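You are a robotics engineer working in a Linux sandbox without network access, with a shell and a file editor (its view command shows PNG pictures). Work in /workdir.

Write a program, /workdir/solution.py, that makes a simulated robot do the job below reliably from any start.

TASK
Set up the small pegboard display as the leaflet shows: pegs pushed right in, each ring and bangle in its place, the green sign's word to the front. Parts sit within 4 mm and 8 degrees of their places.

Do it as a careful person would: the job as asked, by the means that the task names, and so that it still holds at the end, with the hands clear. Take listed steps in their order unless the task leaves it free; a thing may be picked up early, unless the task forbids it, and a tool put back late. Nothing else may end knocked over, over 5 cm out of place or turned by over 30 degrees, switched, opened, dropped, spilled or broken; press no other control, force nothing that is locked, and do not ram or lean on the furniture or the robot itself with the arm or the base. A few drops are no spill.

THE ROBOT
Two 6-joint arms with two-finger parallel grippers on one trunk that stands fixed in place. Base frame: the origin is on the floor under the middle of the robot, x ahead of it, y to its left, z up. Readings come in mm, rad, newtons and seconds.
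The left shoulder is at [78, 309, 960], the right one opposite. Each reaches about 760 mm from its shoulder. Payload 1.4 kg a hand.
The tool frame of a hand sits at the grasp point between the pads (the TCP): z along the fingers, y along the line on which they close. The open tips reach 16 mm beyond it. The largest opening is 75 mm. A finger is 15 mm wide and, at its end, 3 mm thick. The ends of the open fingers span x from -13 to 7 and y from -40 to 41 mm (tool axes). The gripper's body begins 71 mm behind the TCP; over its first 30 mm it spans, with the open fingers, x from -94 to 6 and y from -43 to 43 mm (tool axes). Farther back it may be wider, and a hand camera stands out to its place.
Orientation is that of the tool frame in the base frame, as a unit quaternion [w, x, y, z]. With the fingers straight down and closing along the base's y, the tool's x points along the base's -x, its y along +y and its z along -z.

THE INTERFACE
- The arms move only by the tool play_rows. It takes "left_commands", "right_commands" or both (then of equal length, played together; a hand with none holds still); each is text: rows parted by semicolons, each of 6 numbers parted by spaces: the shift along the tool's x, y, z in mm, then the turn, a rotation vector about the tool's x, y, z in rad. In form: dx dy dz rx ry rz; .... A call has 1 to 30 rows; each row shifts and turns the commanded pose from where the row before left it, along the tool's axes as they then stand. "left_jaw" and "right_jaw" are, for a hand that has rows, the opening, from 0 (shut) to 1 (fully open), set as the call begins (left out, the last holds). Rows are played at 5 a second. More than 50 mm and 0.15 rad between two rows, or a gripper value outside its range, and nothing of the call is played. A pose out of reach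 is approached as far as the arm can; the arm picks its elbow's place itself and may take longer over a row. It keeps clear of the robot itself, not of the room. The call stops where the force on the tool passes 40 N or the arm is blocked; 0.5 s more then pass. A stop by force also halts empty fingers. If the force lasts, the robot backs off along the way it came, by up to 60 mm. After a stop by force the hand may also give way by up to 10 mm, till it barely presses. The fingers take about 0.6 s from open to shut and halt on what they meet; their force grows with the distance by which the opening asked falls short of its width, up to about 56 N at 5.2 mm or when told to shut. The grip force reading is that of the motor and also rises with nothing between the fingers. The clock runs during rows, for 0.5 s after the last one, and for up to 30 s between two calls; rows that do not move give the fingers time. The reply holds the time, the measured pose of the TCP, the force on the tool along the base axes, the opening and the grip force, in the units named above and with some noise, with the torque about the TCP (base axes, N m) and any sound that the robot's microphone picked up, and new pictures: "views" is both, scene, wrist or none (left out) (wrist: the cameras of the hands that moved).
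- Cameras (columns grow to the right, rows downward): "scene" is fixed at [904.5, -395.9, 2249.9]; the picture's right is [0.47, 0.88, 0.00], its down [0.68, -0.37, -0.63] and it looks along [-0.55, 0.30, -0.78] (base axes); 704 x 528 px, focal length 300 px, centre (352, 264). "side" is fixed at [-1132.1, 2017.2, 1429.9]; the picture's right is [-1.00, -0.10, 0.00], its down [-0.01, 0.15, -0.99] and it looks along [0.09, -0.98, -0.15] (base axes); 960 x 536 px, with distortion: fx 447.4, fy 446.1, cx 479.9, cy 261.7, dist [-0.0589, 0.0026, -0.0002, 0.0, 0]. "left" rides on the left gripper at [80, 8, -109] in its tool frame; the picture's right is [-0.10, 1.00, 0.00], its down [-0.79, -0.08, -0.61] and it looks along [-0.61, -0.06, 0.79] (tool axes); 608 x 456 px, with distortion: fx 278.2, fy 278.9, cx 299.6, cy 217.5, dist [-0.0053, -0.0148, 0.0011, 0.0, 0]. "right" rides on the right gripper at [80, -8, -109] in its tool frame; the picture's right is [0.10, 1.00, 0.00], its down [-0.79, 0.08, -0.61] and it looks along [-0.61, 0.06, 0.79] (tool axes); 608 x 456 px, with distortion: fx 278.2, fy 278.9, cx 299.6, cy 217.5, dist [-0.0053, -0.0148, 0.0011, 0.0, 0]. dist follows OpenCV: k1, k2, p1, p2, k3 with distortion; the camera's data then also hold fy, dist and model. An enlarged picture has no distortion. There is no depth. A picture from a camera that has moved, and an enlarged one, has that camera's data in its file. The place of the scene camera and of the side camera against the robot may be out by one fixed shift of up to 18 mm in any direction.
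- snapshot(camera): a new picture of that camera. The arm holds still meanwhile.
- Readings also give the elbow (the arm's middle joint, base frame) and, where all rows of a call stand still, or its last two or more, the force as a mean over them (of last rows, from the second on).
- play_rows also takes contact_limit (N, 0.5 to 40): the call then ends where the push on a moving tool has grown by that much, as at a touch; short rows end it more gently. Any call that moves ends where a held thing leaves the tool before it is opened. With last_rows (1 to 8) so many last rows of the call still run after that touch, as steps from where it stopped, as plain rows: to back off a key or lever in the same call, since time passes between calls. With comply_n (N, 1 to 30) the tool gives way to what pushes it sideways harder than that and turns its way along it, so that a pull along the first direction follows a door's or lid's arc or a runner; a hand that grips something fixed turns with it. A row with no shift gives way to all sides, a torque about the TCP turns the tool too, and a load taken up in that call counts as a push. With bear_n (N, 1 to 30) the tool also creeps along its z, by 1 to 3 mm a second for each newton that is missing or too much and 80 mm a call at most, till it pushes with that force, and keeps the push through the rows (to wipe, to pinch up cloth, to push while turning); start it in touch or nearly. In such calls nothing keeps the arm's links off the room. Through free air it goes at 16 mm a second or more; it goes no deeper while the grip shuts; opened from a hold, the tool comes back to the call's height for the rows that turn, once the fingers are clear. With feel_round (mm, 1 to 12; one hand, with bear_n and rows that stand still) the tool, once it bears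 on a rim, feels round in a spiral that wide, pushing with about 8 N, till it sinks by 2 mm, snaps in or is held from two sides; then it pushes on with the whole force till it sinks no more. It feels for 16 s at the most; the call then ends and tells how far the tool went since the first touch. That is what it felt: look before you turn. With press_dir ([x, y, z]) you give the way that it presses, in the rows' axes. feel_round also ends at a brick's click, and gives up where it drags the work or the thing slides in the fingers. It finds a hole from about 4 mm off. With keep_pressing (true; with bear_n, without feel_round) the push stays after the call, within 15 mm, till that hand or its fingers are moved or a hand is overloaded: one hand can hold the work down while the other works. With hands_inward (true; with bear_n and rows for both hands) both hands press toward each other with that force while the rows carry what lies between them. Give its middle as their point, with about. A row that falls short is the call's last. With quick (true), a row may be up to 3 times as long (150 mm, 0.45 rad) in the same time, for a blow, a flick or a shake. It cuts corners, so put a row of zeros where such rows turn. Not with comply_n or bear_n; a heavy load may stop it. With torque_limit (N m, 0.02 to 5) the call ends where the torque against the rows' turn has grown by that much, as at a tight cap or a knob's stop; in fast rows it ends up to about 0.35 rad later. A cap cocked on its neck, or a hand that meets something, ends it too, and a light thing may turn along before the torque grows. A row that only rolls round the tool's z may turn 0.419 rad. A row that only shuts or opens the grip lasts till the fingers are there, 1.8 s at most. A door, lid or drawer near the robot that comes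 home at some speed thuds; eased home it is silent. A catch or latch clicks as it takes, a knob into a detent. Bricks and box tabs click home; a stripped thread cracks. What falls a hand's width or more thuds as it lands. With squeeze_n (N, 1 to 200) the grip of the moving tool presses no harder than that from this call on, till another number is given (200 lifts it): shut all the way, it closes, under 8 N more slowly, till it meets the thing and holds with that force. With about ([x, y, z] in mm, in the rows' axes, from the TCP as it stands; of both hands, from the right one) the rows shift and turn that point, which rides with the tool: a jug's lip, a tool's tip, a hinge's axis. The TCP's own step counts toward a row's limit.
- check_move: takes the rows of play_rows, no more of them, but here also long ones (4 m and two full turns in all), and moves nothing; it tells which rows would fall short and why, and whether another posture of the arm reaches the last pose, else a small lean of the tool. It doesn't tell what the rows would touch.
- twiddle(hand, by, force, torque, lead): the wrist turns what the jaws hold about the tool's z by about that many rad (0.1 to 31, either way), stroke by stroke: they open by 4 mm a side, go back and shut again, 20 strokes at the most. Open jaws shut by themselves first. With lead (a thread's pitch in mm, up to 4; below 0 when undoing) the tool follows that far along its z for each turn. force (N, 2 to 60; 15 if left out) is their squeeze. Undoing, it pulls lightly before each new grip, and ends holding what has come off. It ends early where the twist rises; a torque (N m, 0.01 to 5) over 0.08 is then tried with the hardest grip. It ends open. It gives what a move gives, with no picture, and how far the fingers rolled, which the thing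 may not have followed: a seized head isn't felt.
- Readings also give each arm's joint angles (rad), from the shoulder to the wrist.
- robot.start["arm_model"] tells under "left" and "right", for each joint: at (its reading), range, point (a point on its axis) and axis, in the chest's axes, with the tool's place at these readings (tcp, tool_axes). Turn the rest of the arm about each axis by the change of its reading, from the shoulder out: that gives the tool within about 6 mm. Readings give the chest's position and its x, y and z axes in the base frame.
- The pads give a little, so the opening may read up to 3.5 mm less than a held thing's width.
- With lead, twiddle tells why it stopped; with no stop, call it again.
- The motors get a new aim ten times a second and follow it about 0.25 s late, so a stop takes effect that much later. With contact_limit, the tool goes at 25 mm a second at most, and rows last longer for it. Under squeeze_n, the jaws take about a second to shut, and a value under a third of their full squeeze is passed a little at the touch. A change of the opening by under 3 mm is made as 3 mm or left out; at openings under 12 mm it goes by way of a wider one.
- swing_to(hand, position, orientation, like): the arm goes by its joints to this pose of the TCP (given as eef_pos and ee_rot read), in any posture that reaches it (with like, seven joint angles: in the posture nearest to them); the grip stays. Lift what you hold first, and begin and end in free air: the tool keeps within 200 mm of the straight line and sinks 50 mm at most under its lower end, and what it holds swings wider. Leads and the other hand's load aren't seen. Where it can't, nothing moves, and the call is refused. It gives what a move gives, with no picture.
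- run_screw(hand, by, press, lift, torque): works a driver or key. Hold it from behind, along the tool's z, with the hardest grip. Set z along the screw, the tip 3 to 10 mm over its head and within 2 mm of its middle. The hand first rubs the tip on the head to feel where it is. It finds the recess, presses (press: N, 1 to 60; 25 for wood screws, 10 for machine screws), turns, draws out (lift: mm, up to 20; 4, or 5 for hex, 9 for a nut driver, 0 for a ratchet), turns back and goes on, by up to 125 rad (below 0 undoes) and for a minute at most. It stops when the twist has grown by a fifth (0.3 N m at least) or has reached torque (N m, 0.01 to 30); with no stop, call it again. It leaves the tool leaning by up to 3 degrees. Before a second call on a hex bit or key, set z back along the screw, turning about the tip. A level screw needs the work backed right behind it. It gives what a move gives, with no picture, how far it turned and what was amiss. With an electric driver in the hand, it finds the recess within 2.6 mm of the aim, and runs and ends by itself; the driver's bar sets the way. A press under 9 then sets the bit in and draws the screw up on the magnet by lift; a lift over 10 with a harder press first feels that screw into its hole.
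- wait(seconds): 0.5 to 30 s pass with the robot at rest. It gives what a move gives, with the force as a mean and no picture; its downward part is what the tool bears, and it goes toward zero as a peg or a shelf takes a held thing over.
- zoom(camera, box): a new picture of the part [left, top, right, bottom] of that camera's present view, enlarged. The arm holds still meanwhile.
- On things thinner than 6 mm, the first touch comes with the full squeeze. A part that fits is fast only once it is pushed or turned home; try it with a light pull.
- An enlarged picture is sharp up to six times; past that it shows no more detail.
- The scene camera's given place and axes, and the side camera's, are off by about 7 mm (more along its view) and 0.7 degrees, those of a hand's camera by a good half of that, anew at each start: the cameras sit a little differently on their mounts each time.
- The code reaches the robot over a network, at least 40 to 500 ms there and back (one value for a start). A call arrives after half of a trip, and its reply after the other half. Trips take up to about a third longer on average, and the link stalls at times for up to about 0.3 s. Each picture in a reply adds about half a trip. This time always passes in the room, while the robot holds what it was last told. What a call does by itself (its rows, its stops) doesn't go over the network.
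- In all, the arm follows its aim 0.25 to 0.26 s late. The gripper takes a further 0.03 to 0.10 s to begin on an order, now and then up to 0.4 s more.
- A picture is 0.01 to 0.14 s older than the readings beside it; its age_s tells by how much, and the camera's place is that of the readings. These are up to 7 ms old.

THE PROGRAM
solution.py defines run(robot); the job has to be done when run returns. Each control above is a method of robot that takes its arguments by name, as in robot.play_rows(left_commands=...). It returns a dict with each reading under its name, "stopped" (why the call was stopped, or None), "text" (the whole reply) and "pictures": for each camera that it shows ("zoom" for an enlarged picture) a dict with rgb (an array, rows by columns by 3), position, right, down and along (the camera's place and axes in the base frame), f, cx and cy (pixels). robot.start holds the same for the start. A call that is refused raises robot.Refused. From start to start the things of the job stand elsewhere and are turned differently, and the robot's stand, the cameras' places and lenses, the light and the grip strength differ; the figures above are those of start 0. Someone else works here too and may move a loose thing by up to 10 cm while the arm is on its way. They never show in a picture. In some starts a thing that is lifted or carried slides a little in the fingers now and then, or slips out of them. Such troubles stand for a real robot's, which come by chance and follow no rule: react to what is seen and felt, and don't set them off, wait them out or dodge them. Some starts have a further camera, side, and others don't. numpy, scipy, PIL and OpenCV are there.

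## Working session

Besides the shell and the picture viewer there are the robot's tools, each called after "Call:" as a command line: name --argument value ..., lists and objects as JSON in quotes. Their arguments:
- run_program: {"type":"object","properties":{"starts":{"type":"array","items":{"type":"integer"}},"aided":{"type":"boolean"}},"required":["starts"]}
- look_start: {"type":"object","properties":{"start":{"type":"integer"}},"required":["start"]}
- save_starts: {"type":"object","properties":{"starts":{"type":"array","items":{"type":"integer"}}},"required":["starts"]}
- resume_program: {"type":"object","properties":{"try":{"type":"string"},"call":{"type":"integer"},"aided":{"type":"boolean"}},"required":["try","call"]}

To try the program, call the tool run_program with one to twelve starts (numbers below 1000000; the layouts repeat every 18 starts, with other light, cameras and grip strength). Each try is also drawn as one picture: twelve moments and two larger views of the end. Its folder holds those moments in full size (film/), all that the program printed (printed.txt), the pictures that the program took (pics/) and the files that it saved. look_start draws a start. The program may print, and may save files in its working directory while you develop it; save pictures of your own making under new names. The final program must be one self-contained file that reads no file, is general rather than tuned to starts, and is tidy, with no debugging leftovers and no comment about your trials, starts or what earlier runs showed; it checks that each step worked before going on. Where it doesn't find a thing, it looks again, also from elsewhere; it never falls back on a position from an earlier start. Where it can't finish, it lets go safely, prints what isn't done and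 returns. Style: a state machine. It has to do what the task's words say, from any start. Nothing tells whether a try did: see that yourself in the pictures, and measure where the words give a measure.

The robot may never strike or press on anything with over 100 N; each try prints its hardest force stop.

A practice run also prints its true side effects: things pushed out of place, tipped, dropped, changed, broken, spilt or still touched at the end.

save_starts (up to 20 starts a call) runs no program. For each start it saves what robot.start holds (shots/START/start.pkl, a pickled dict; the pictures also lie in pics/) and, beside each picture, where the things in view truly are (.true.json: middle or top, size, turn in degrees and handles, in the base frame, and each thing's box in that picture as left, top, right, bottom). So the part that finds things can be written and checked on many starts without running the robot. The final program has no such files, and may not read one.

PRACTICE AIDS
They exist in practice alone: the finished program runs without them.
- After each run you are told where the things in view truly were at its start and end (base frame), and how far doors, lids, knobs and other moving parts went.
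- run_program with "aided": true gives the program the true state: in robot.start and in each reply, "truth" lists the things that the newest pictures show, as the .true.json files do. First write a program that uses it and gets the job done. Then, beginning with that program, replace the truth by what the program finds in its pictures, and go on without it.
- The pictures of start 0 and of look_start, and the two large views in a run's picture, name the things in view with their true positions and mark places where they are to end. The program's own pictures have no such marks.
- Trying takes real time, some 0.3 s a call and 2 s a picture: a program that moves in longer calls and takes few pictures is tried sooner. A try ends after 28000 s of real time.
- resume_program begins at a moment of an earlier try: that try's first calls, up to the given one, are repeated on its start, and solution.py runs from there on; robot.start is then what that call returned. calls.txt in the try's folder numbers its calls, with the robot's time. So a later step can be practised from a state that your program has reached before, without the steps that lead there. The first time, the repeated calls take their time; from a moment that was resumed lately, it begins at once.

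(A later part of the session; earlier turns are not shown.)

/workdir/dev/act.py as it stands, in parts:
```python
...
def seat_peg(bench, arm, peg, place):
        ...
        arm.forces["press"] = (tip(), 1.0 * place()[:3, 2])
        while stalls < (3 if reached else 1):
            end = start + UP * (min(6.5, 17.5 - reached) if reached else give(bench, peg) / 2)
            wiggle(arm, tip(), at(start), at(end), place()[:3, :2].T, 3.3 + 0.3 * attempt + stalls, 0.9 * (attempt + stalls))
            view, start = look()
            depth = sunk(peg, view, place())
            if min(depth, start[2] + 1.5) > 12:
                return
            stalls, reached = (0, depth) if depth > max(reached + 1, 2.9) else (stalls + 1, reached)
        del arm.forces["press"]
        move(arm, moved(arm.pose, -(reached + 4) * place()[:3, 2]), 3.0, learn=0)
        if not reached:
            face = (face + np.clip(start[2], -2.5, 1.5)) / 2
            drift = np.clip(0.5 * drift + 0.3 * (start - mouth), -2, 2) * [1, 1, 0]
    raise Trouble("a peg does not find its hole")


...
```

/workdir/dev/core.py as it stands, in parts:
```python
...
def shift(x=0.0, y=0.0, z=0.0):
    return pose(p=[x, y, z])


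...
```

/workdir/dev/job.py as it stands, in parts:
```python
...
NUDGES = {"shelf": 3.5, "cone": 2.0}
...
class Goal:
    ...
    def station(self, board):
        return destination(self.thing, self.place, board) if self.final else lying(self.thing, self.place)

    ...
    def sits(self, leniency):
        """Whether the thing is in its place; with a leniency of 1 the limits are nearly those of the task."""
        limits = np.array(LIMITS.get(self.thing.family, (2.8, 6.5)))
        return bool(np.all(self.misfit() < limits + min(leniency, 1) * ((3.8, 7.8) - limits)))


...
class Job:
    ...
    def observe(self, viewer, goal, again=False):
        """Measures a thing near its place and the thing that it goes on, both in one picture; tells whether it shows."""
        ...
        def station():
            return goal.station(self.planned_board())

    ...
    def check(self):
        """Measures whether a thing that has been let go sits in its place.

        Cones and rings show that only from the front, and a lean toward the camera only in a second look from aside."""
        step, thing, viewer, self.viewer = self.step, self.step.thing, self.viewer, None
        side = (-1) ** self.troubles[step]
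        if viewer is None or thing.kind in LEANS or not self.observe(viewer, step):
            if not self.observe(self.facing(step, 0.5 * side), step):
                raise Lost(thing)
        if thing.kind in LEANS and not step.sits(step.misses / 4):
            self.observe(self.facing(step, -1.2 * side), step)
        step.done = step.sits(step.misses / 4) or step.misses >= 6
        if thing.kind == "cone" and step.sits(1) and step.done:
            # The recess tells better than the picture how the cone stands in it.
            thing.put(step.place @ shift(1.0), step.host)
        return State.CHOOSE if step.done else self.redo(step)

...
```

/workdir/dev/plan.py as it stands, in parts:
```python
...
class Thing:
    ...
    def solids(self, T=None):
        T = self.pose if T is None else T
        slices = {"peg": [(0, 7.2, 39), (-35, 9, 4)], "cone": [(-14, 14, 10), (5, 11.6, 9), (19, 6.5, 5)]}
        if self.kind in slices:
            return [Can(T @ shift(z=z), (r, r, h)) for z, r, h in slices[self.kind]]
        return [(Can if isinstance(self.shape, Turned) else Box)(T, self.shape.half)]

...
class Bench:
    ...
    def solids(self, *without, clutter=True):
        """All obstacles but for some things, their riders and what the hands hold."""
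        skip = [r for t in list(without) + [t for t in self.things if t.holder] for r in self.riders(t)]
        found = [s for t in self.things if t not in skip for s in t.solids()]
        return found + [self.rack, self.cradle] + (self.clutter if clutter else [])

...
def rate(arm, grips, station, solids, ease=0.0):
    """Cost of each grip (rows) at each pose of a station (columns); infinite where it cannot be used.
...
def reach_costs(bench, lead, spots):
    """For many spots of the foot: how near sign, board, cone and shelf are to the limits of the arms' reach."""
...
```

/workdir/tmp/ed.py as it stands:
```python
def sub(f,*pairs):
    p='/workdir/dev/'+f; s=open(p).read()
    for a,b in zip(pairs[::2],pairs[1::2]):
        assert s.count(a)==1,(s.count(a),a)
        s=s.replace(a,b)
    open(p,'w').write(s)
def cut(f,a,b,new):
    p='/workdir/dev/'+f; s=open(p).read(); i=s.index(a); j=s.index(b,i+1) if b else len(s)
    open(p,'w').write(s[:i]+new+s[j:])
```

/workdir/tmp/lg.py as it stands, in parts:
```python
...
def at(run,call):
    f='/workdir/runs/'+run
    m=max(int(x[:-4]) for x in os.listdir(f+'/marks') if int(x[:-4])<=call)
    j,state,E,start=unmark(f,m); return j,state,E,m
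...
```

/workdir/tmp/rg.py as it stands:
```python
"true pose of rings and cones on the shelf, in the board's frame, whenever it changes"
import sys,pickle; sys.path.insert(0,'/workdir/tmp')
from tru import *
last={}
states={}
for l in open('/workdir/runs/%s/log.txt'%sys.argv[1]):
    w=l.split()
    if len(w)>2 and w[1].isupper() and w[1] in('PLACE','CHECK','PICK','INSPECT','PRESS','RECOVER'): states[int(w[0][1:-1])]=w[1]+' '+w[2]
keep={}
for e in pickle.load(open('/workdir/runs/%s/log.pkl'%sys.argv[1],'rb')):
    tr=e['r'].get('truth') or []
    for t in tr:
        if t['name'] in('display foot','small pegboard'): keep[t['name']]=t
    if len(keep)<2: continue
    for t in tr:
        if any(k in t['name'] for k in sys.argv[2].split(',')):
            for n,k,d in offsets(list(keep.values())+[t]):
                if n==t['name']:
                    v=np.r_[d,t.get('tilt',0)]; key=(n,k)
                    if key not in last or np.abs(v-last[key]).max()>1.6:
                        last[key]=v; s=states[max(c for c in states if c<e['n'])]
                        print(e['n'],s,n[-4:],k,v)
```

```bash
cd /workdir/tmp; cat > e1.py <<'E'
from ed import *
sub('job.py','''        if viewer is None or thing.kind in LEANS or not self.observe(viewer, step):''','''        side, stacked = (-1) ** self.troubles[step], thing.kind in ("cone", "ring")
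        if viewer is None or stacked or not self.observe(viewer, step):''',
'''        side = (-1) ** self.troubles[step]
''','',
'''        if thing.kind in LEANS and not step.sits(step.misses / 4):''','''        if stacked and not step.sits(step.misses / 4):''',
'''        if thing.kind == "cone" and step.sits(1) and step.done:
            # The recess tells better than the picture how the cone stands in it.
            thing.put(step.place @ shift(1.0), step.host)
''','''        for seated in [s for s in self.steps if s.thing.kind == "cone" and s.done and s.sits(1)]:
            # The recess tells better than the picture how a cone stands in it.
            seated.thing.put(seated.place @ shift(NUDGES["cone"] / 2), seated.host)
''')
E
python e1.py; cd ..; export OMP_NUM_THREADS=1 OPENBLAS_NUM_THREADS=1; cat > tmp/t3.py <<'E'
import sys; sys.path.insert(0,'/workdir/tmp')
from lg import *
for run in ['071_start133','071_start130','071_start132','071_start134','070_start121','070_start122','070_start124','070_start126','070_start127']:
    calls=[int(l.split(']')[0][1:]) for l in open('/workdir/runs/%s/log.txt'%run) if 'INSPECT' in l]
    for c in calls[:1]+calls[-1:]:
        j,state,E,m=at(run,c)
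        out=[]
        for s in j.steps[1:7]:
            st=s.station(j.bench.board.pose)
            out.append(min(rate(a,PRESSING,st,j.bench.solids(s.thing),0.7).min() for a in j.arms))
        print(run,c,np.round(out,1))
E
(python tmp/dry.py 3 > tmp/d0.txt 2>&1 &) ; python tmp/t3.py; sleep 100; cat tmp/d0.txt
```

```text
071_start133 1281 [1.2 1.  0.8 0.8 0.8 0.8]
071_start133 1281 [1.2 1.  0.8 0.8 0.8 0.8]
071_start130 1267 [1.2 1.3 1.  0.8 0.8 0.9]
071_start130 1585 [1.2 1.2 1.  0.8 0.8 0.8]
071_start132 949 [1.7 1.5 0.8 0.7 0.7 0.7]
071_start132 1188 [1.7 1.5 0.8 0.8 0.7 0.7]
071_start134 1257 [1.6 1.4 0.7 0.7 0.7 0.7]
071_start134 1510 [1.7 1.4 0.7 0.7 0.7 0.7]
070_start121 1097 [1.1 1.  0.8 0.7 0.8 0.7]
070_start121 1410 [1.1 1.  0.8 0.8 0.8 0.7]
070_start122 1112 [1.3 1.1 0.8 0.8 0.8 0.8]
070_start122 1430 [1.3 1.  0.8 0.8 0.8 0.8]
070_start124 1224 [1.5 1.  0.6 0.6 0.7 0.6]
070_start124 1532 [1.6 1.1 0.7 0.6 0.7 0.6]
070_start126 1107 [1.2 1.1 0.8 0.7 0.8 0.8]
070_start126 1526 [1.2 1.1 0.8 0.8 0.8 0.9]
070_start127 927 [2.2 1.6 0.8 0.7 0.7 0.7]
070_start127 1181 [2.2 1.6 0.8 0.7 0.7 0.7]
L3 (PREPARE 15s) ~cone:r12[566,-180] slide[597,155,28] board:l3 q1.1 shelf:l10 > cone:r6[328,170] cone:l2 q1.5 cone:r7[356,198] cone:l1 q1.4 ring:r8[328,170] ring:l0 q1.4 ring:r7[328,114] ring:l0 q1.3 orange:r7 teal:r7 pink:r1 purple:r0 sign:l14 q1 [563, 217] 94s 978MB
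```

```bash
cd /workdir; export OMP_NUM_THREADS=1 OPENBLAS_NUM_THREADS=1; sed -n '/^def display/,/^def stroke/p' dev/plan.py; python - <<'E'
import glob,re,numpy as np
rows=[]
for f in glob.glob('runs/07[01]_*/log.txt'):
    for l in open(f):
        if ' sunk ' in l:
            v=[float(x) for x in re.findall(r'-?\d+\.\d*',l)]
            rows.append(v[:4])
R=np.array(rows); lat=np.hypot(R[:,1],R[:,2])
print(len(R))
for lo,hi in((0,.5),(.5,1),(1,1.5),(1.5,2),(2,2.5),(2.5,3),(3,4),(4,12)):
    m=(R[:,0]>=lo)&(R[:,0]<hi); c=m&(lat<1.6)&(R[:,3]>0.8)
    print(lo,hi,m.sum(),'centred+deep',c.sum(),'z',np.round(np.percentile(R[m,3],[0,25,50,75,100]),1) if m.any() else '', 'lat',np.round(np.percentile(lat[m],[0,25,50,75,100]),1) if m.any() else '')
m=(R[:,0]>1)&(R[:,0]<3)
print(sorted([(float(r[0]),round(float(l),1),float(r[3])) for r,l in zip(R[m],lat[m])],key=lambda x:x[2]))
E
```

```text
def display(bench, F):
    """The things in the leaflet's order, each with its place when the foot stands at F."""
    B = F @ SEAT
    return ([(bench.board, B)] + [(peg, B @ peg_place(hole)) for peg, hole in zip(bench.all("peg"), PEG_HOLES)]
            + [(bench.shelf, B @ SHELF_PLACE)]
            + [(cone, B @ SHELF_PLACE @ T) for cone, T in zip(bench.all("cone"), RECESSES)]
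            + [(ring, B @ SHELF_PLACE @ T @ RING_PLACE) for ring, T in zip(bench.all("ring"), RECESSES)]
            + [(t, B @ bangle_place(t.kind)) for t in bench.all("bangle")] + [(bench.sign, B @ SIGN_PLACE)])


def board_grips(bench, arm):
    """The grips by which an arm has the board, or can lift it from its rack, or else can take it over."""
    if bench.board.holder is arm:
        return [bench.board.held_by()]
    costs = rate(arm, GRIPS["board"], lying(bench.board), []).min(1)
    lifting = [g for g, cost in zip(GRIPS["board"], costs) if g.picks and np.isfinite(cost)]
    return lifting if lifting and not bench.board.holder else [g for g in GRIPS["board"] if not g.picks]


def later(bench, feet, thing, gone=()):
    """The solids that will be there when a thing's turn comes, for some poses that the foot may then have."""
    earlier = bench.things[:bench.things.index(thing)]
    mounted = [(t, T) for F in feet for t, T in [(bench.foot, F)] + display(bench, F) if t in earlier]
    return [s for t, T in mounted for s in t.solids(T)] + bench.solids(thing, *earlier, *gone)


def taking(bench, arms, F, thing, gone=()):
    """Cost of taking a thing up when its turn comes, if the board is put into the foot at F."""
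    solids = later(bench, [F, drifted(F)], thing, gone)
    return min(rate(arm, source(bench, thing)[1], lying(thing), solids).min() for arm in arms)


def awkwardness(bench, arms, F, gone=()):
    """Cost of building the display with the foot at F: for the parts that are hard to mount and those it shuts in."""
    total, loose = 0.0, bench.things[2:]
    hard = [bench.board, bench.shelf, *bench.all("cone"), *bench.all("ring"), bench.all("bangle")[-1], bench.sign]
    for thing in hard[::-1]:
        grips, users, feet = [g for g in GRIPS[thing.family] if g.places], arms, [F, drifted(F)]
        if thing is bench.board:
            users, feet = [arm for arm in arms if arm.sign == side_of(F)], [F]
            grips = board_grips(bench, users[0])
        costs = []
        for S in feet:
            station, solids = destination(thing, dict(display(bench, S))[thing], S @ SEAT), later(bench, [S], thing, loose)
            costs.append(min(rate(arm, grips, station, solids).min() for arm in users))
        total += max(costs) * {"board": 1.0, "sign": 1.0, "cone": 0.3, "ring": 0.3}.get(thing.kind, 0.6)
        if np.isinf(total):
            return total
    for thing in loose:
        if thing not in gone and Box(F, FOOT.half).distance(thing.pose[:3, 3]) < 130:
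            total += BOTHER.get(thing.kind, 1.2) * np.clip((taking(bench, arms, F, thing, gone) - 1.5) / (SHUT_IN - 1.5), 0, 1)
    return total


def reach_costs(bench, lead, spots):
    """For many spots of the foot: how near sign, board, cone and shelf are to the limits of the arms' reach."""
    total, F = np.zeros(len(spots)), standing(spots[0])
    for thing, T, grips, users in (
            (bench.sign, SIGN_PLACE, GRIPS["sign"], [lead]), (bench.board, FLAT, board_grips(bench, lead), [lead]),
            (bench.all("cone")[0], SHELF_PLACE @ RECESSES[lead.sign > 0], GRIPS["cone"][:2], [lead]),
            (bench.shelf, SHELF_PLACE, GRIPS["shelf"], [lead, lead.other])):
        station, left = destination(thing, F @ SEAT @ T, F @ SEAT), np.isfinite(total)
        grips = [g for g in grips if g.places]
        tools = station.poses[None] @ np.array([g.pose for g in grips])[:, None]
        stops = (standing(spots[left]) @ inv(F))[:, None, None, None] @ station.stops(tools)[[0, 1, -2, -1]]
        costs = []
        for arm in users:
            q = arm.solve(stops)
            room = slack(q - arm.offset).min(1) - 0.04
            cost = 0.12 / np.abs(room) + stretch(q[:, 0]) + station.costs + np.array([[g.cost] for g in grips])
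            costs.append(np.where(room > 0, cost, np.inf).min((1, 2), initial=np.inf))
        total[left] += np.min(costs, 0)
    return total


def in_the_way(bench, gaps, margin, gone=()):
    """Cost of clearing each of many ways of the foot, and which ways each thing blocks.

    gaps tells the distances of the ways from a list of solids."""
    fixed = gaps([bench.rack, bench.cradle] + bench.clutter[:1] + bench.board.solids())
    cost = np.where(fixed > margin - 4, 6 / np.maximum(fixed, 1), np.inf)
    blockers = {}
    for thing in bench.things[2:]:
        if thing not in gone:
            gap = gaps(thing.solids())
            blockers[thing] = gap < margin
            cost += np.where(gap < margin, BOTHER.get(thing.kind, 1.2), 0.3 * (gap < 20))
    return cost, blockers


def rim_gaps(ways):
    """Gives the least distances from some solids that the foot has on each of some ways of spots."""
    T = standing(ways)
    points = (RIM @ np.swapaxes(T[..., :3, :3], -1, -2) + T[..., None, :3, 3] - 11 * UP).reshape(len(ways), -1, 3)
    return lambda solids: least_distance(points, np.zeros(points.shape[1]), solids)


def slide_gaps(start, goals):
    return rim_gaps(start + (goals - start)[:, None] * np.linspace(0.15, 1, 7)[:, None])


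def turning_place(bench, here):
    """The best spot for turning the foot round, and the things that are in the way of that."""
    spots = np.array([(x, y, here[2]) for x in np.arange(500, 680, 6.0) for y in here[1] + np.arange(-150, 151, 10.0)])
    middles, slides = standing(spots)[:, None, :3, 3] - 11 * UP, slide_gaps(here, spots)

    def gaps(solids):
        return np.minimum(slides(solids), np.min([s.distance(middles)[:, 0] for s in solids], 0) - np.hypot(62.5, 150))

    cost, blockers = in_the_way(bench, gaps, 12)
    cost += np.linalg.norm(spots[:, :2] - here[:2], axis=1) / 150 + np.abs(spots[:, 0] - 560) / 60
    k = int(np.argmin(cost))
    if np.isinf(cost[k]):
        raise Trouble("there is no room to turn the foot round")
    return spots[k], [t for t in blockers if blockers[t][k]]


def foot_plan(bench, lead, reluctance):
    """The spots through which to slide the foot so that an arm can take the lead in building the display.

    There are none if sliding gains less than the reluctance; where no place will do, the result is None."""
    arms, start = [lead, lead.other], spot_of(bench.foot.pose)
    corners, gone = [], []
    if abs(start[2]) > 75:
        centre, gone = turning_place(bench, start)
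        start = np.r_[centre[:2], 24.0 * lead.sign]
        corners = [centre, start]
    goals = np.array([(x, y, a * lead.sign) for x in np.arange(476, 680, 8.0) for y in start[1] + np.arange(-135, 136, 15.0)
                      for a in np.arange(-4, 45, 4.0) if side_of(turn("z", a * lead.sign)) == lead.sign])
    reach = reach_costs(bench, lead, goals)
    if np.isinf(reach).all():
        return None
    goals, reach = goals[np.isfinite(reach)], reach[np.isfinite(reach)]
    cost, blockers = in_the_way(bench, slide_gaps(start, goals), 10, gone)
    cost += np.linalg.norm((goals - start) / [150, 150, 60], axis=1)
    best, promise = (np.inf if corners else awkwardness(bench, arms, bench.foot.pose) - reluctance, []), cost + reach
    for _ in range(45):
        if np.isinf(promise.min(initial=np.inf)):
            break
        k = int(np.argmin(promise))
        moved_off = gone + [t for t in blockers if blockers[t][k]]
        total = cost[k] + awkwardness(bench, arms, standing(goals[k]), moved_off)
        best = min(best, (total, corners + [goals[k]]), key=lambda b: b[0])
        # The next trials go elsewhere, the more so the worse this one is.
        nearness = np.exp(-np.sum(((goals - goals[k]) / [14, 28, 6]) ** 2, 1))
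        promise += nearness * (0.3 + (min(total - best[0], 3) if np.isfinite(total) else 3))
        promise[k] = np.inf
    return best[1] if np.isfinite(best[0]) else None


def stroke(bench, arms, way):
292
0 0.5 34 centred+deep 1 z [-1.  -0.7 -0.4  0.   1. ] lat [0.7 1.8 2.7 4.2 6. ]
0.5 1 5 centred+deep 0 z [-0.9 -0.9 -0.8  0.1  0.3] lat [1.4 1.6 1.6 3.7 5. ]
1 1.5 20 centred+deep 5 z [-1.  -0.3  0.   0.8  2.3] lat [0.2 0.8 2.5 4.3 6.1]
1.5 2 38 centred+deep 29 z [-0.2  1.1  1.9  2.4  3.3] lat [0.1 0.3 0.8 1.3 3.8]
2 2.5 0 centred+deep 0 z  lat 
2.5 3 3 centred+deep 3 z [2.3 2.5 2.7 3.  3.2] lat [0.2 0.6 0.9 1.2 1.4]
3 4 18 centred+deep 12 z [2.5 3.  3.3 3.6 4.1] lat [0.2 0.4 0.7 1.7 2.1]
4 12 90 centred+deep 76 z [ 3.3  4.5  5.2  9.9 14.8] lat [0.2 0.5 0.7 1.4 6. ]
[(1.3, 2.7, -0.96), (1.3, 0.7, -0.86), (1.3, 4.4, -0.58), (1.3, 4.4, -0.5), (1.3, 6.1, -0.45), (1.3, 5.9, -0.27), (1.8, 2.7, -0.25), (1.3, 3.1, -0.19), (1.3, 4.3, -0.18), (1.3, 4.3, -0.11), (1.3, 2.7, -0.0), (1.3, 2.3, 0.09), (1.8, 3.3, 0.09), (1.8, 2.1, 0.2), (1.3, 3.0, 0.23), (1.3, 2.0, 0.31), (1.8, 3.8, 0.34), (1.3, 1.5, 0.61), (1.8, 2.7, 0.63), (1.8, 2.1, 0.63), (1.8, 3.8, 0.69), (1.3, 1.2, 0.7), (1.8, 3.7, 0.71), (1.8, 1.2, 0.77), (1.8, 1.2, 1.0), (1.3, 0.4, 1.26), (1.3, 0.2, 1.28), (1.8, 0.8, 1.34), (1.3, 0.5, 1.37), (1.8, 0.5, 1.45), (1.8, 0.2, 1.62), (1.3, 0.3, 1.62), (1.8, 0.4, 1.62), (1.8, 0.3, 1.7), (1.8, 0.3, 1.76), (1.8, 0.1, 1.79), (1.8, 0.2, 1.87), (1.8, 0.1, 1.88), (1.8, 0.2, 1.9), (1.8, 0.2, 2.0), (1.8, 0.5, 2.02), (1.8, 0.8, 2.19), (1.8, 0.5, 2.23), (1.8, 0.1, 2.29), (1.3, 0.9, 2.31), (2.8, 1.4, 2.31), (1.8, 0.2, 2.33), (1.8, 0.9, 2.34), (1.8, 0.4, 2.35), (1.8, 0.5, 2.44), (1.8, 1.2, 2.46), (1.8, 0.2, 2.53), (1.8, 1.4, 2.57), (1.8, 1.1, 2.58), (1.8, 1.4, 2.63), (1.8, 0.7, 2.67), (2.8, 0.9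, 2.74), (1.8, 0.5, 2.76), (1.8, 0.9, 2.88), (2.8, 0.2, 3.19), (1.8, 1.0, 3.26)]
```

```bash
cd /workdir/tmp; cat > e1.py <<'E'
from ed import *
sub('act.py','''            stalls, reached = (0, depth) if depth > max(reached + 1, 2.9) else (stalls + 1, reached)
''','''            entered = depth > 2.9 or (min(depth, start[2]) > 1.1 and np.hypot(*start[:2]) < 1.6)
            stalls, reached = (0, depth) if entered and depth > reached + 1 else (stalls + 1, reached)
''')
sub('plan.py','''    reach = reach_costs(bench, lead, goals)
''','''    reach = np.concatenate([reach_costs(bench, lead, part) for part in np.array_split(goals, 20)])
''')
E
python e1.py; cd ..; export OMP_NUM_THREADS=1 OPENBLAS_NUM_THREADS=1; (timeout 400 python tmp/mem.py 3 2>&1 | cut -c1-250 | tail -4 > tmp/d0.txt &) ; timeout 400 python tmp/mem.py 10 2>&1 | cut -c1-250 | tail -4; sleep 5; cat tmp/d0.txt
```

```text
83 MB ['_call_with_frames_removed', '_find_and_load', '_find_and_load_unlocked', '_find_spec', 'find_spec', '_get_spec', 'find_spec', '_path_stat']
126 MB ['<module>', 'run_path', '_run_module_code', '_run_code', '<module>', '__init__', 'world', 'easy_postures']
178 MB ['<module>', 'run_path', '_run_module_code', '_run_code', '<module>', '__init__', 'world', 'easy_postures']
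L10 ~orange:r2[384,72] ~pink:r7[384,-152] ~purple:r9[664,-334] ~cone:r6[580,-348] ~cone:r15[453,-124] ~ring:r7[370,2] ~ring:r10[538,-362] slide[665,-90,-157] slide[662,-91,-139] slide[662,-92,-72] slide[550,-178,-44] board:l6 > q1.8 shelf:l6 > cone:r
124 MB ['<module>', 'run_path', '_run_module_code', '_run_code', '<module>', '__init__', 'world', 'easy_postures']
183 MB ['_run_code', '<module>', '__init__', 'world', 'easy_postures', 'forward', 'chain', 'stack']
228 MB ['_run_code', '<module>', 'run', 'enter', 'prepare', 'foot_plan', 'reach_costs', 'slack']
L3 ~cone:r12[566,-180] slide[597,155,28] board:l3 q1.1 shelf:l10 > cone:r6[328,170] cone:l2 q1.5 cone:r7[356,198] cone:l1 q1.4 ring:r8[328,170] ring:l0 q1.4 ring:r7[328,114] ring:l0 q1.3 orange:r7 teal:r7 pink:r1 purple:r0 sign:l14 q1 [563, 217] 98s 
```

```bash
cd /workdir
cat solution.py
```

```text
import sys; sys.path.insert(0,'/workdir/dev')
from dbg import *
def run(robot):
    begin(robot,lambda j,s: j.troubles[j.step]>=5)
```

Call:
run_program --starts '[135,136,137,138,139,140,141,142]' --aided true

```text
start 135: the program ran to its end; ended at 2177 s after 1325 calls; force stops 0; side effects: none; picture: runs/072_start135/film.png
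truly, at the start (base frame, mm): display foot middle [536.0, -17.0, 757.0], turned -95.0 degrees; small pegboard middle [534.0, 299.0, 865.0], turned 5.0 degrees; display peg middle [328.0, 57.0, 759.0], turned -102.0 degrees; display peg middle [320.0, 20.0, 759.0], turned -102.0 degrees; display peg middle [312.0, -15.0, 759.0], turned -102.0 degrees; display peg middle [304.0, -50.0, 759.0], turned -102.0 degrees; display peg middle [297.0, -86.0, 759.0], turned -102.0 degrees; display peg middle [289.0, -121.0, 759.0], turned -102.0 degrees; ring shelf middle [344.0, 153.0, 748.0], turned -24.0 degrees; ring cone middle [404.0, -136.0, 764.0], turned 142.0 degrees; wide band ring middle [622.0, -236.0, 744.0], turned -66.0 degrees; ring cone middle [648.0, -124.0, 764.0], turned 108.0 degrees; wide band ring middle [494.0, -295.0, 744.0], turned -83.0 degrees; resin bangle middle [403.0, -330.0, 748.0], turned -89.0 degrees; resin bangle middle [296.0, -217.0, 748.0], turned 108.0 degrees; resin bangle middle [298.0, -339.0, 748.0], turned -94.0 degrees
truly, at the end (base frame, mm): display foot middle [510.0, -14.0, 757.0], turned -76.0 degrees; small pegboard middle [517.0, -12.0, 864.0], turned -76.0 degrees; display peg middle [465.0, 67.0, 809.0], turned 103.0 degrees; display peg middle [487.0, -20.0, 810.0], turned 101.0 degrees; display peg middle [509.0, -107.0, 855.0], turned 105.0 degrees; display peg middle [463.0, 68.0, 945.0], turned 105.0 degrees; display peg middle [484.0, -20.0, 944.0], turned 103.0 degrees; display peg middle [506.0, -108.0, 944.0], turned 105.0 degrees; ring shelf middle [473.0, 22.0, 818.0], turned 105.0 degrees; ring cone middle [481.0, -13.0, 846.0], turned 180.0 degrees; wide band ring middle [462.0, 57.0, 856.0], turned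 -158.0 degrees; ring cone middle [462.0, 57.0, 846.0], turned 83.0 degrees; wide band ring middle [481.0, -13.0, 856.0], turned 128.0 degrees; resin bangle middle [504.0, -107.0, 830.0], turned -77.0 degrees; resin bangle middle [459.0, 65.0, 920.0], turned 100.0 degrees; resin bangle middle [482.0, -21.0, 920.0], turned -76.0 degrees
pick: the ring is not where it was
pick: the orange is not where it was

start 136: the program ran to its end; ended at 2294 s after 1345 calls; force stops 0; side effects: none; picture: runs/072_start136/film.png
truly, at the start (base frame, mm): display foot middle [660.0, -60.0, 757.0], turned 95.0 degrees; small pegboard middle [541.0, 263.0, 865.0], turned -12.0 degrees; display peg middle [519.0, 75.0, 759.0], turned -127.0 degrees; display peg middle [496.0, 45.0, 759.0], turned -127.0 degrees; display peg middle [474.0, 16.0, 759.0], turned -127.0 degrees; display peg middle [453.0, -13.0, 759.0], turned -127.0 degrees; display peg middle [431.0, -42.0, 759.0], turned -127.0 degrees; display peg middle [410.0, -71.0, 759.0], turned -127.0 degrees; ring shelf middle [440.0, 164.0, 748.0], turned -3.0 degrees; ring cone middle [765.0, -252.0, 764.0], turned 91.0 degrees; wide band ring middle [545.0, -156.0, 744.0], turned -100.0 degrees; ring cone middle [478.0, -143.0, 764.0], turned -27.0 degrees; wide band ring middle [711.0, -288.0, 744.0], turned 58.0 degrees; resin bangle middle [527.0, -333.0, 748.0], turned -94.0 degrees; resin bangle middle [410.0, -238.0, 748.0], turned -109.0 degrees; resin bangle middle [419.0, -345.0, 748.0], turned -85.0 degrees
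truly, at the end (base frame, mm): display foot middle [549.0, -202.0, 757.0], turned -131.0 degrees; small pegboard middle [553.0, -207.0, 864.0], turned -131.0 degrees; display peg middle [590.0, -119.0, 809.0], turned 49.0 degrees; display peg middle [531.0, -187.0, 809.0], turned 50.0 degrees; display peg middle [471.0, -256.0, 855.0], turned 49.0 degrees; display peg middle [588.0, -119.0, 945.0], turned 51.0 degrees; display peg middle [530.0, -186.0, 945.0], turned 47.0 degrees; display peg middle [471.0, -254.0, 945.0], turned 48.0 degrees; ring shelf middle [558.0, -150.0, 817.0], turned 49.0 degrees; ring cone middle [533.0, -178.0, 846.0], turned 170.0 degrees; wide band ring middle [504.0, -56.0, 744.0], turned -106.0 degrees; ring cone middle [581.0, -121.0, 846.0], turned -36.0 degrees; wide band ring middle [616.0, -356.0, 744.0], turned 28.0 degrees; resin bangle middle [614.0, 372.0, 748.0], turned -16.0 degrees; resin bangle middle [397.0, -158.0, 748.0], turned -95.0 degrees; resin bangle middle [419.0, -345.0, 748.0], turned -85.0 degrees
pick: the ring is not where it was
pick: the ring is not where it was
pick: the ring is not where it was
pick: the ring is not where it was
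pick: the ring is not where it was

start 137: the program ran to its end; ended at 2133 s after 1326 calls; force stops 0; side effects: none; picture: runs/072_start137/film.png
truly, at the start (base frame, mm): display foot middle [450.0, 3.0, 757.0], turned -82.0 degrees; small pegboard middle [411.0, 299.0, 865.0], turned -1.0 degrees; display peg middle [274.0, 115.0, 759.0], turned -80.0 degrees; display peg middle [281.0, 77.0, 759.0], turned -80.0 degrees; display peg middle [287.0, 42.0, 759.0], turned -80.0 degrees; display peg middle [293.0, 6.0, 759.0], turned -80.0 degrees; display peg middle [299.0, -29.0, 759.0], turned -80.0 degrees; display peg middle [305.0, -65.0, 759.0], turned -80.0 degrees; ring shelf middle [329.0, 209.0, 748.0], turned 176.0 degrees; ring cone middle [557.0, -225.0, 764.0], turned -105.0 degrees; wide band ring middle [506.0, -228.0, 744.0], turned -66.0 degrees; ring cone middle [440.0, -259.0, 764.0], turned -94.0 degrees; wide band ring middle [421.0, -189.0, 744.0], turned -80.0 degrees; resin bangle middle [321.0, -277.0, 748.0], turned -101.0 degrees; resin bangle middle [210.0, -152.0, 748.0], turned -103.0 degrees; resin bangle middle [209.0, -289.0, 748.0], turned -86.0 degrees
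truly, at the end (base frame, mm): display foot middle [476.0, 16.0, 757.0], turned -76.0 degrees; small pegboard middle [483.0, 17.0, 864.0], turned -76.0 degrees; display peg middle [431.0, 96.0, 809.0], turned 105.0 degrees; display peg middle [453.0, 9.0, 809.0], turned -93.0 degrees; display peg middle [475.0, -78.0, 855.0], turned 109.0 degrees; display peg middle [430.0, 97.0, 945.0], turned 105.0 degrees; display peg middle [452.0, 9.0, 945.0], turned 106.0 degrees; display peg middle [472.0, -78.0, 944.0], turned 103.0 degrees; ring shelf middle [437.0, 51.0, 817.0], turned -76.0 degrees; ring cone middle [427.0, 84.0, 846.0], turned 163.0 degrees; wide band ring middle [444.0, 16.0, 856.0], turned -167.0 degrees; ring cone middle [444.0, 16.0, 846.0], turned -72.0 degrees; wide band ring middle [426.0, 84.0, 856.0], turned 156.0 degrees; resin bangle middle [470.0, -81.0, 830.0], turned -71.0 degrees; resin bangle middle [425.0, 94.0, 920.0], turned -70.0 degrees; resin bangle middle [449.0, 7.0, 920.0], turned -55.0 degrees
the peg is off by 4.1 mm and 4 degrees
the orange is off by 2.9 mm and 4 degrees
the teal is off by 2.8 mm and 2 degrees

start 138: the program ran to its end; ended at 2875 s after 1501 calls; force stops 0; side effects: none; picture: runs/072_start138/film.png
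truly, at the start (base frame, mm): display foot middle [670.0, 26.0, 757.0], turned 89.0 degrees; small pegboard middle [516.0, 324.0, 865.0], turned -8.0 degrees; display peg middle [347.0, 87.0, 759.0], turned -84.0 degrees; display peg middle [351.0, 49.0, 759.0], turned -84.0 degrees; display peg middle [355.0, 13.0, 759.0], turned -84.0 degrees; display peg middle [358.0, -22.0, 759.0], turned -84.0 degrees; display peg middle [362.0, -58.0, 759.0], turned -84.0 degrees; display peg middle [365.0, -94.0, 759.0], turned -84.0 degrees; ring shelf middle [325.0, 212.0, 748.0], turned -88.0 degrees; ring cone middle [567.0, -84.0, 764.0], turned -142.0 degrees; wide band ring middle [575.0, -161.0, 744.0], turned -100.0 degrees; ring cone middle [507.0, 18.0, 764.0], turned 157.0 degrees; wide band ring middle [664.0, -199.0, 744.0], turned -122.0 degrees; resin bangle middle [465.0, -290.0, 748.0], turned -90.0 degrees; resin bangle middle [346.0, -184.0, 748.0], turned -96.0 degrees; resin bangle middle [350.0, -294.0, 748.0], turned -86.0 degrees
truly, at the end (base frame, mm): display foot middle [538.0, 87.0, 757.0], turned -57.0 degrees; small pegboard middle [544.0, 91.0, 864.0], turned -57.0 degrees; display peg middle [466.0, 147.0, 809.0], turned -36.0 degrees; display peg middle [518.0, 73.0, 809.0], turned 121.0 degrees; display peg middle [566.0, -1.0, 855.0], turned 122.0 degrees; display peg middle [469.0, 149.0, 945.0], turned -57.0 degrees; display peg middle [517.0, 73.0, 945.0], turned -70.0 degrees; display peg middle [565.0, -2.0, 945.0], turned 121.0 degrees; ring shelf middle [488.0, 108.0, 817.0], turned -57.0 degrees; ring cone middle [505.0, 77.0, 845.0], turned 174.0 degrees; ring cone middle [467.0, 136.0, 845.0], turned 171.0 degrees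; resin bangle middle [563.0, -3.0, 830.0], turned -56.0 degrees; resin bangle middle [465.0, 148.0, 920.0], turned -58.0 degrees; resin bangle middle [514.0, 70.0, 920.0], turned -27.0 degrees; resin bangle middle [562.0, -3.0, 920.0], turned -43.0 degrees; header sign middle [542.0, 91.0, 990.0], turned -57.0 degrees
the shelf is off by 4.0 mm and 4 degrees

start 139: the program ran to its end; ended at 733 s after 373 calls; force stops 0; side effects: none; picture: runs/072_start139/film.png
truly, at the start (base frame, mm): display foot middle [545.0, 76.0, 757.0], turned -91.0 degrees; small pegboard middle [481.0, 362.0, 865.0], turned 0.0 degrees; display peg middle [341.0, 158.0, 759.0], turned -88.0 degrees; display peg middle [342.0, 120.0, 759.0], turned -88.0 degrees; display peg middle [343.0, 84.0, 759.0], turned -88.0 degrees; display peg middle [344.0, 48.0, 759.0], turned -88.0 degrees; display peg middle [345.0, 12.0, 759.0], turned -88.0 degrees; display peg middle [347.0, -24.0, 759.0], turned -88.0 degrees; ring shelf middle [388.0, 247.0, 748.0], turned 15.0 degrees; ring cone middle [648.0, 47.0, 764.0], turned -37.0 degrees; wide band ring middle [639.0, -96.0, 744.0], turned -88.0 degrees; ring cone middle [642.0, -184.0, 764.0], turned -177.0 degrees; wide band ring middle [639.0, -243.0, 744.0], turned -92.0 degrees; resin bangle middle [466.0, -233.0, 748.0], turned -92.0 degrees; resin bangle middle [348.0, -148.0, 748.0], turned -90.0 degrees; resin bangle middle [344.0, -248.0, 748.0], turned -87.0 degrees
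truly, at the end (base frame, mm): display foot middle [467.0, 115.0, 757.0], turned -56.0 degrees; small pegboard middle [473.0, 120.0, 863.0], turned -56.0 degrees; display peg middle [321.0, 153.0, 759.0], turned -88.0 degrees; display peg middle [333.0, 117.0, 759.0], turned -85.0 degrees; display peg middle [336.0, 81.0, 759.0], turned -85.0 degrees; display peg middle [339.0, 45.0, 759.0], turned -85.0 degrees; display peg middle [342.0, 9.0, 759.0], turned -85.0 degrees; display peg middle [345.0, -26.0, 759.0], turned -85.0 degrees; ring shelf middle [373.0, 263.0, 748.0], turned 34.0 degrees; ring cone middle [425.0, -5.0, 764.0], turned -112.0 degrees; wide band ring middle [639.0, -96.0, 744.0], turned -88.0 degrees; ring cone middle [642.0, -184.0, 764.0], turned -177.0 degrees; wide band ring middle [639.0, -243.0, 744.0], turned -92.0 degrees; resin bangle middle [466.0, -233.0, 748.0], turned -92.0 degrees; resin bangle middle [348.0, -148.0, 748.0], turned -90.0 degrees; resin bangle middle [344.0, -248.0, 748.0], turned -87.0 degrees
place: the left arm refuses: row 1 steps farther than a row can; nothing moved
place: the left arm refuses: row 1 steps farther than a row can; nothing moved
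recover: the left arm was held up
place: the left arm refuses: row 1 steps farther than a row can; nothing moved
pick: no hand can take the peg
pick: no hand can take the peg
pick: no hand can take the peg
pick: no hand can take the peg
pick: no hand can take the peg

start 140: the program ran to its end; ended at 2108 s after 1364 calls; force stops 0; side effects: none; picture: runs/072_start140/film.png
truly, at the start (base frame, mm): display foot middle [528.0, 126.0, 757.0], turned -93.0 degrees; small pegboard middle [484.0, 414.0, 865.0], turned -18.0 degrees; display peg middle [346.0, 200.0, 759.0], turned -99.0 degrees; display peg middle [340.0, 162.0, 759.0], turned -98.0 degrees; display peg middle [335.0, 126.0, 759.0], turned -98.0 degrees; display peg middle [329.0, 91.0, 759.0], turned -99.0 degrees; display peg middle [324.0, 55.0, 759.0], turned -99.0 degrees; display peg middle [319.0, 19.0, 759.0], turned -99.0 degrees; ring shelf middle [318.0, 287.0, 748.0], turned 3.0 degrees; ring cone middle [406.0, 16.0, 764.0], turned -32.0 degrees; wide band ring middle [502.0, -98.0, 744.0], turned 166.0 degrees; ring cone middle [661.0, 150.0, 764.0], turned -120.0 degrees; wide band ring middle [595.0, -137.0, 744.0], turned -63.0 degrees; resin bangle middle [415.0, -190.0, 748.0], turned -90.0 degrees; resin bangle middle [312.0, -89.0, 748.0], turned -77.0 degrees; resin bangle middle [295.0, -198.0, 748.0], turned 105.0 degrees
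truly, at the end (base frame, mm): display foot middle [550.0, 74.0, 757.0], turned -56.0 degrees; small pegboard middle [556.0, 77.0, 864.0], turned -56.0 degrees; display peg middle [479.0, 134.0, 809.0], turned 120.0 degrees; display peg middle [530.0, 60.0, 809.0], turned -74.0 degrees; display peg middle [580.0, -14.0, 855.0], turned 122.0 degrees; display peg middle [478.0, 134.0, 945.0], turned -57.0 degrees; display peg middle [529.0, 59.0, 945.0], turned 122.0 degrees; display peg middle [579.0, -15.0, 945.0], turned -52.0 degrees; ring shelf middle [501.0, 95.0, 817.0], turned -55.0 degrees; ring cone middle [520.0, 66.0, 846.0], turned -18.0 degrees; ring cone middle [478.0, 124.0, 846.0], turned -57.0 degrees; resin bangle middle [577.0, -17.0, 830.0], turned -51.0 degrees; resin bangle middle [476.0, 131.0, 920.0], turned -53.0 degrees; resin bangle middle [525.0, 57.0, 920.0], turned 127.0 degrees; resin bangle middle [575.0, -19.0, 920.0], turned -46.0 degrees; header sign middle [553.0, 79.0, 990.0], turned -56.0 degrees
pick: the left arm was held up
the purple is off by 2.9 mm and 2 degrees

start 141: the program ran to its end; ended at 2358 s after 1465 calls; force stops 0; side effects: none; picture: runs/072_start141/film.png
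truly, at the start (base frame, mm): display foot middle [552.0, -13.0, 757.0], turned -86.0 degrees; small pegboard middle [453.0, 301.0, 865.0], turned 5.0 degrees; display peg middle [335.0, 97.0, 759.0], turned -106.0 degrees; display peg middle [325.0, 60.0, 759.0], turned -106.0 degrees; display peg middle [315.0, 25.0, 759.0], turned -106.0 degrees; display peg middle [305.0, -10.0, 759.0], turned -106.0 degrees; display peg middle [296.0, -44.0, 759.0], turned -106.0 degrees; display peg middle [286.0, -79.0, 759.0], turned -106.0 degrees; ring shelf middle [273.0, 216.0, 748.0], turned -5.0 degrees; ring cone middle [514.0, -235.0, 764.0], turned -78.0 degrees; wide band ring middle [456.0, -198.0, 744.0], turned -88.0 degrees; ring cone middle [429.0, 93.0, 764.0], turned -33.0 degrees; wide band ring middle [519.0, -312.0, 744.0], turned -146.0 degrees; resin bangle middle [369.0, -281.0, 748.0], turned -77.0 degrees; resin bangle middle [246.0, -168.0, 748.0], turned -85.0 degrees; resin bangle middle [248.0, -290.0, 748.0], turned -86.0 degrees
truly, at the end (base frame, mm): display foot middle [542.0, 11.0, 757.0], turned -75.0 degrees; small pegboard middle [548.0, 13.0, 864.0], turned -75.0 degrees; display peg middle [494.0, 92.0, 809.0], turned -81.0 degrees; display peg middle [518.0, 5.0, 809.0], turned 87.0 degrees; display peg middle [542.0, -82.0, 855.0], turned 109.0 degrees; display peg middle [494.0, 92.0, 945.0], turned 103.0 degrees; display peg middle [517.0, 5.0, 945.0], turned 107.0 degrees; display peg middle [541.0, -81.0, 945.0], turned 104.0 degrees; ring shelf middle [501.0, 48.0, 817.0], turned -75.0 degrees; ring cone middle [508.0, 14.0, 846.0], turned 162.0 degrees; wide band ring middle [489.0, 83.0, 855.0], turned 168.0 degrees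; ring cone middle [489.0, 83.0, 845.0], turned -69.0 degrees; resin bangle middle [537.0, -84.0, 830.0], turned -74.0 degrees; resin bangle middle [489.0, 92.0, 920.0], turned -80.0 degrees; resin bangle middle [514.0, 2.0, 920.0], turned -46.0 degrees; resin bangle middle [536.0, -82.0, 920.0], turned -69.0 degrees
pick: the ring is not where it was
the pink is off by 6.8 mm and 6 degrees
the purple is off by 2.7 mm and 2 degrees
the purple is off by 3.7 mm and 2 degrees
place: the sign does not straddle the board

start 142: the program ran to its end; ended at 2155 s after 1393 calls; force stops 0; side effects: none; picture: runs/072_start142/film.png
truly, at the start (base frame, mm): display foot middle [652.0, 99.0, 757.0], turned -95.0 degrees; small pegboard middle [476.0, 404.0, 865.0], turned -8.0 degrees; display peg middle [431.0, 205.0, 759.0], turned -116.0 degrees; display peg middle [414.0, 170.0, 759.0], turned -116.0 degrees; display peg middle [398.0, 138.0, 759.0], turned -116.0 degrees; display peg middle [382.0, 106.0, 759.0], turned -116.0 degrees; display peg middle [366.0, 74.0, 759.0], turned -116.0 degrees; display peg middle [350.0, 41.0, 759.0], turned -116.0 degrees; ring shelf middle [455.0, 299.0, 748.0], turned 2.0 degrees; ring cone middle [538.0, 141.0, 764.0], turned 85.0 degrees; wide band ring middle [591.0, -129.0, 744.0], turned -6.0 degrees; ring cone middle [679.0, -101.0, 764.0], turned -72.0 degrees; wide band ring middle [617.0, -209.0, 744.0], turned -73.0 degrees; resin bangle middle [462.0, -171.0, 748.0], turned -90.0 degrees; resin bangle middle [356.0, -77.0, 748.0], turned -70.0 degrees; resin bangle middle [368.0, -195.0, 748.0], turned -97.0 degrees
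truly, at the end (base frame, mm): display foot middle [623.0, 127.0, 757.0], turned -61.0 degrees; small pegboard middle [628.0, 131.0, 864.0], turned -61.0 degrees; display peg middle [601.0, 116.0, 809.0], turned 116.0 degrees; display peg middle [645.0, 37.0, 855.0], turned -61.0 degrees; display peg middle [557.0, 193.0, 944.0], turned -60.0 degrees; display peg middle [601.0, 115.0, 945.0], turned 119.0 degrees; display peg middle [644.0, 36.0, 944.0], turned 119.0 degrees; ring shelf middle [576.0, 154.0, 817.0], turned 119.0 degrees; ring cone middle [556.0, 185.0, 846.0], turned 79.0 degrees; wide band ring middle [556.0, 184.0, 856.0], turned -145.0 degrees; ring cone middle [590.0, 121.0, 846.0], turned 167.0 degrees; wide band ring middle [590.0, 121.0, 856.0], turned 136.0 degrees; resin bangle middle [640.0, 35.0, 830.0], turned -57.0 degrees; resin bangle middle [554.0, 192.0, 920.0], turned -63.0 degrees; resin bangle middle [597.0, 112.0, 920.0], turned -69.0 degrees; resin bangle middle [640.0, 32.0, 920.0], turned -55.0 degrees
```

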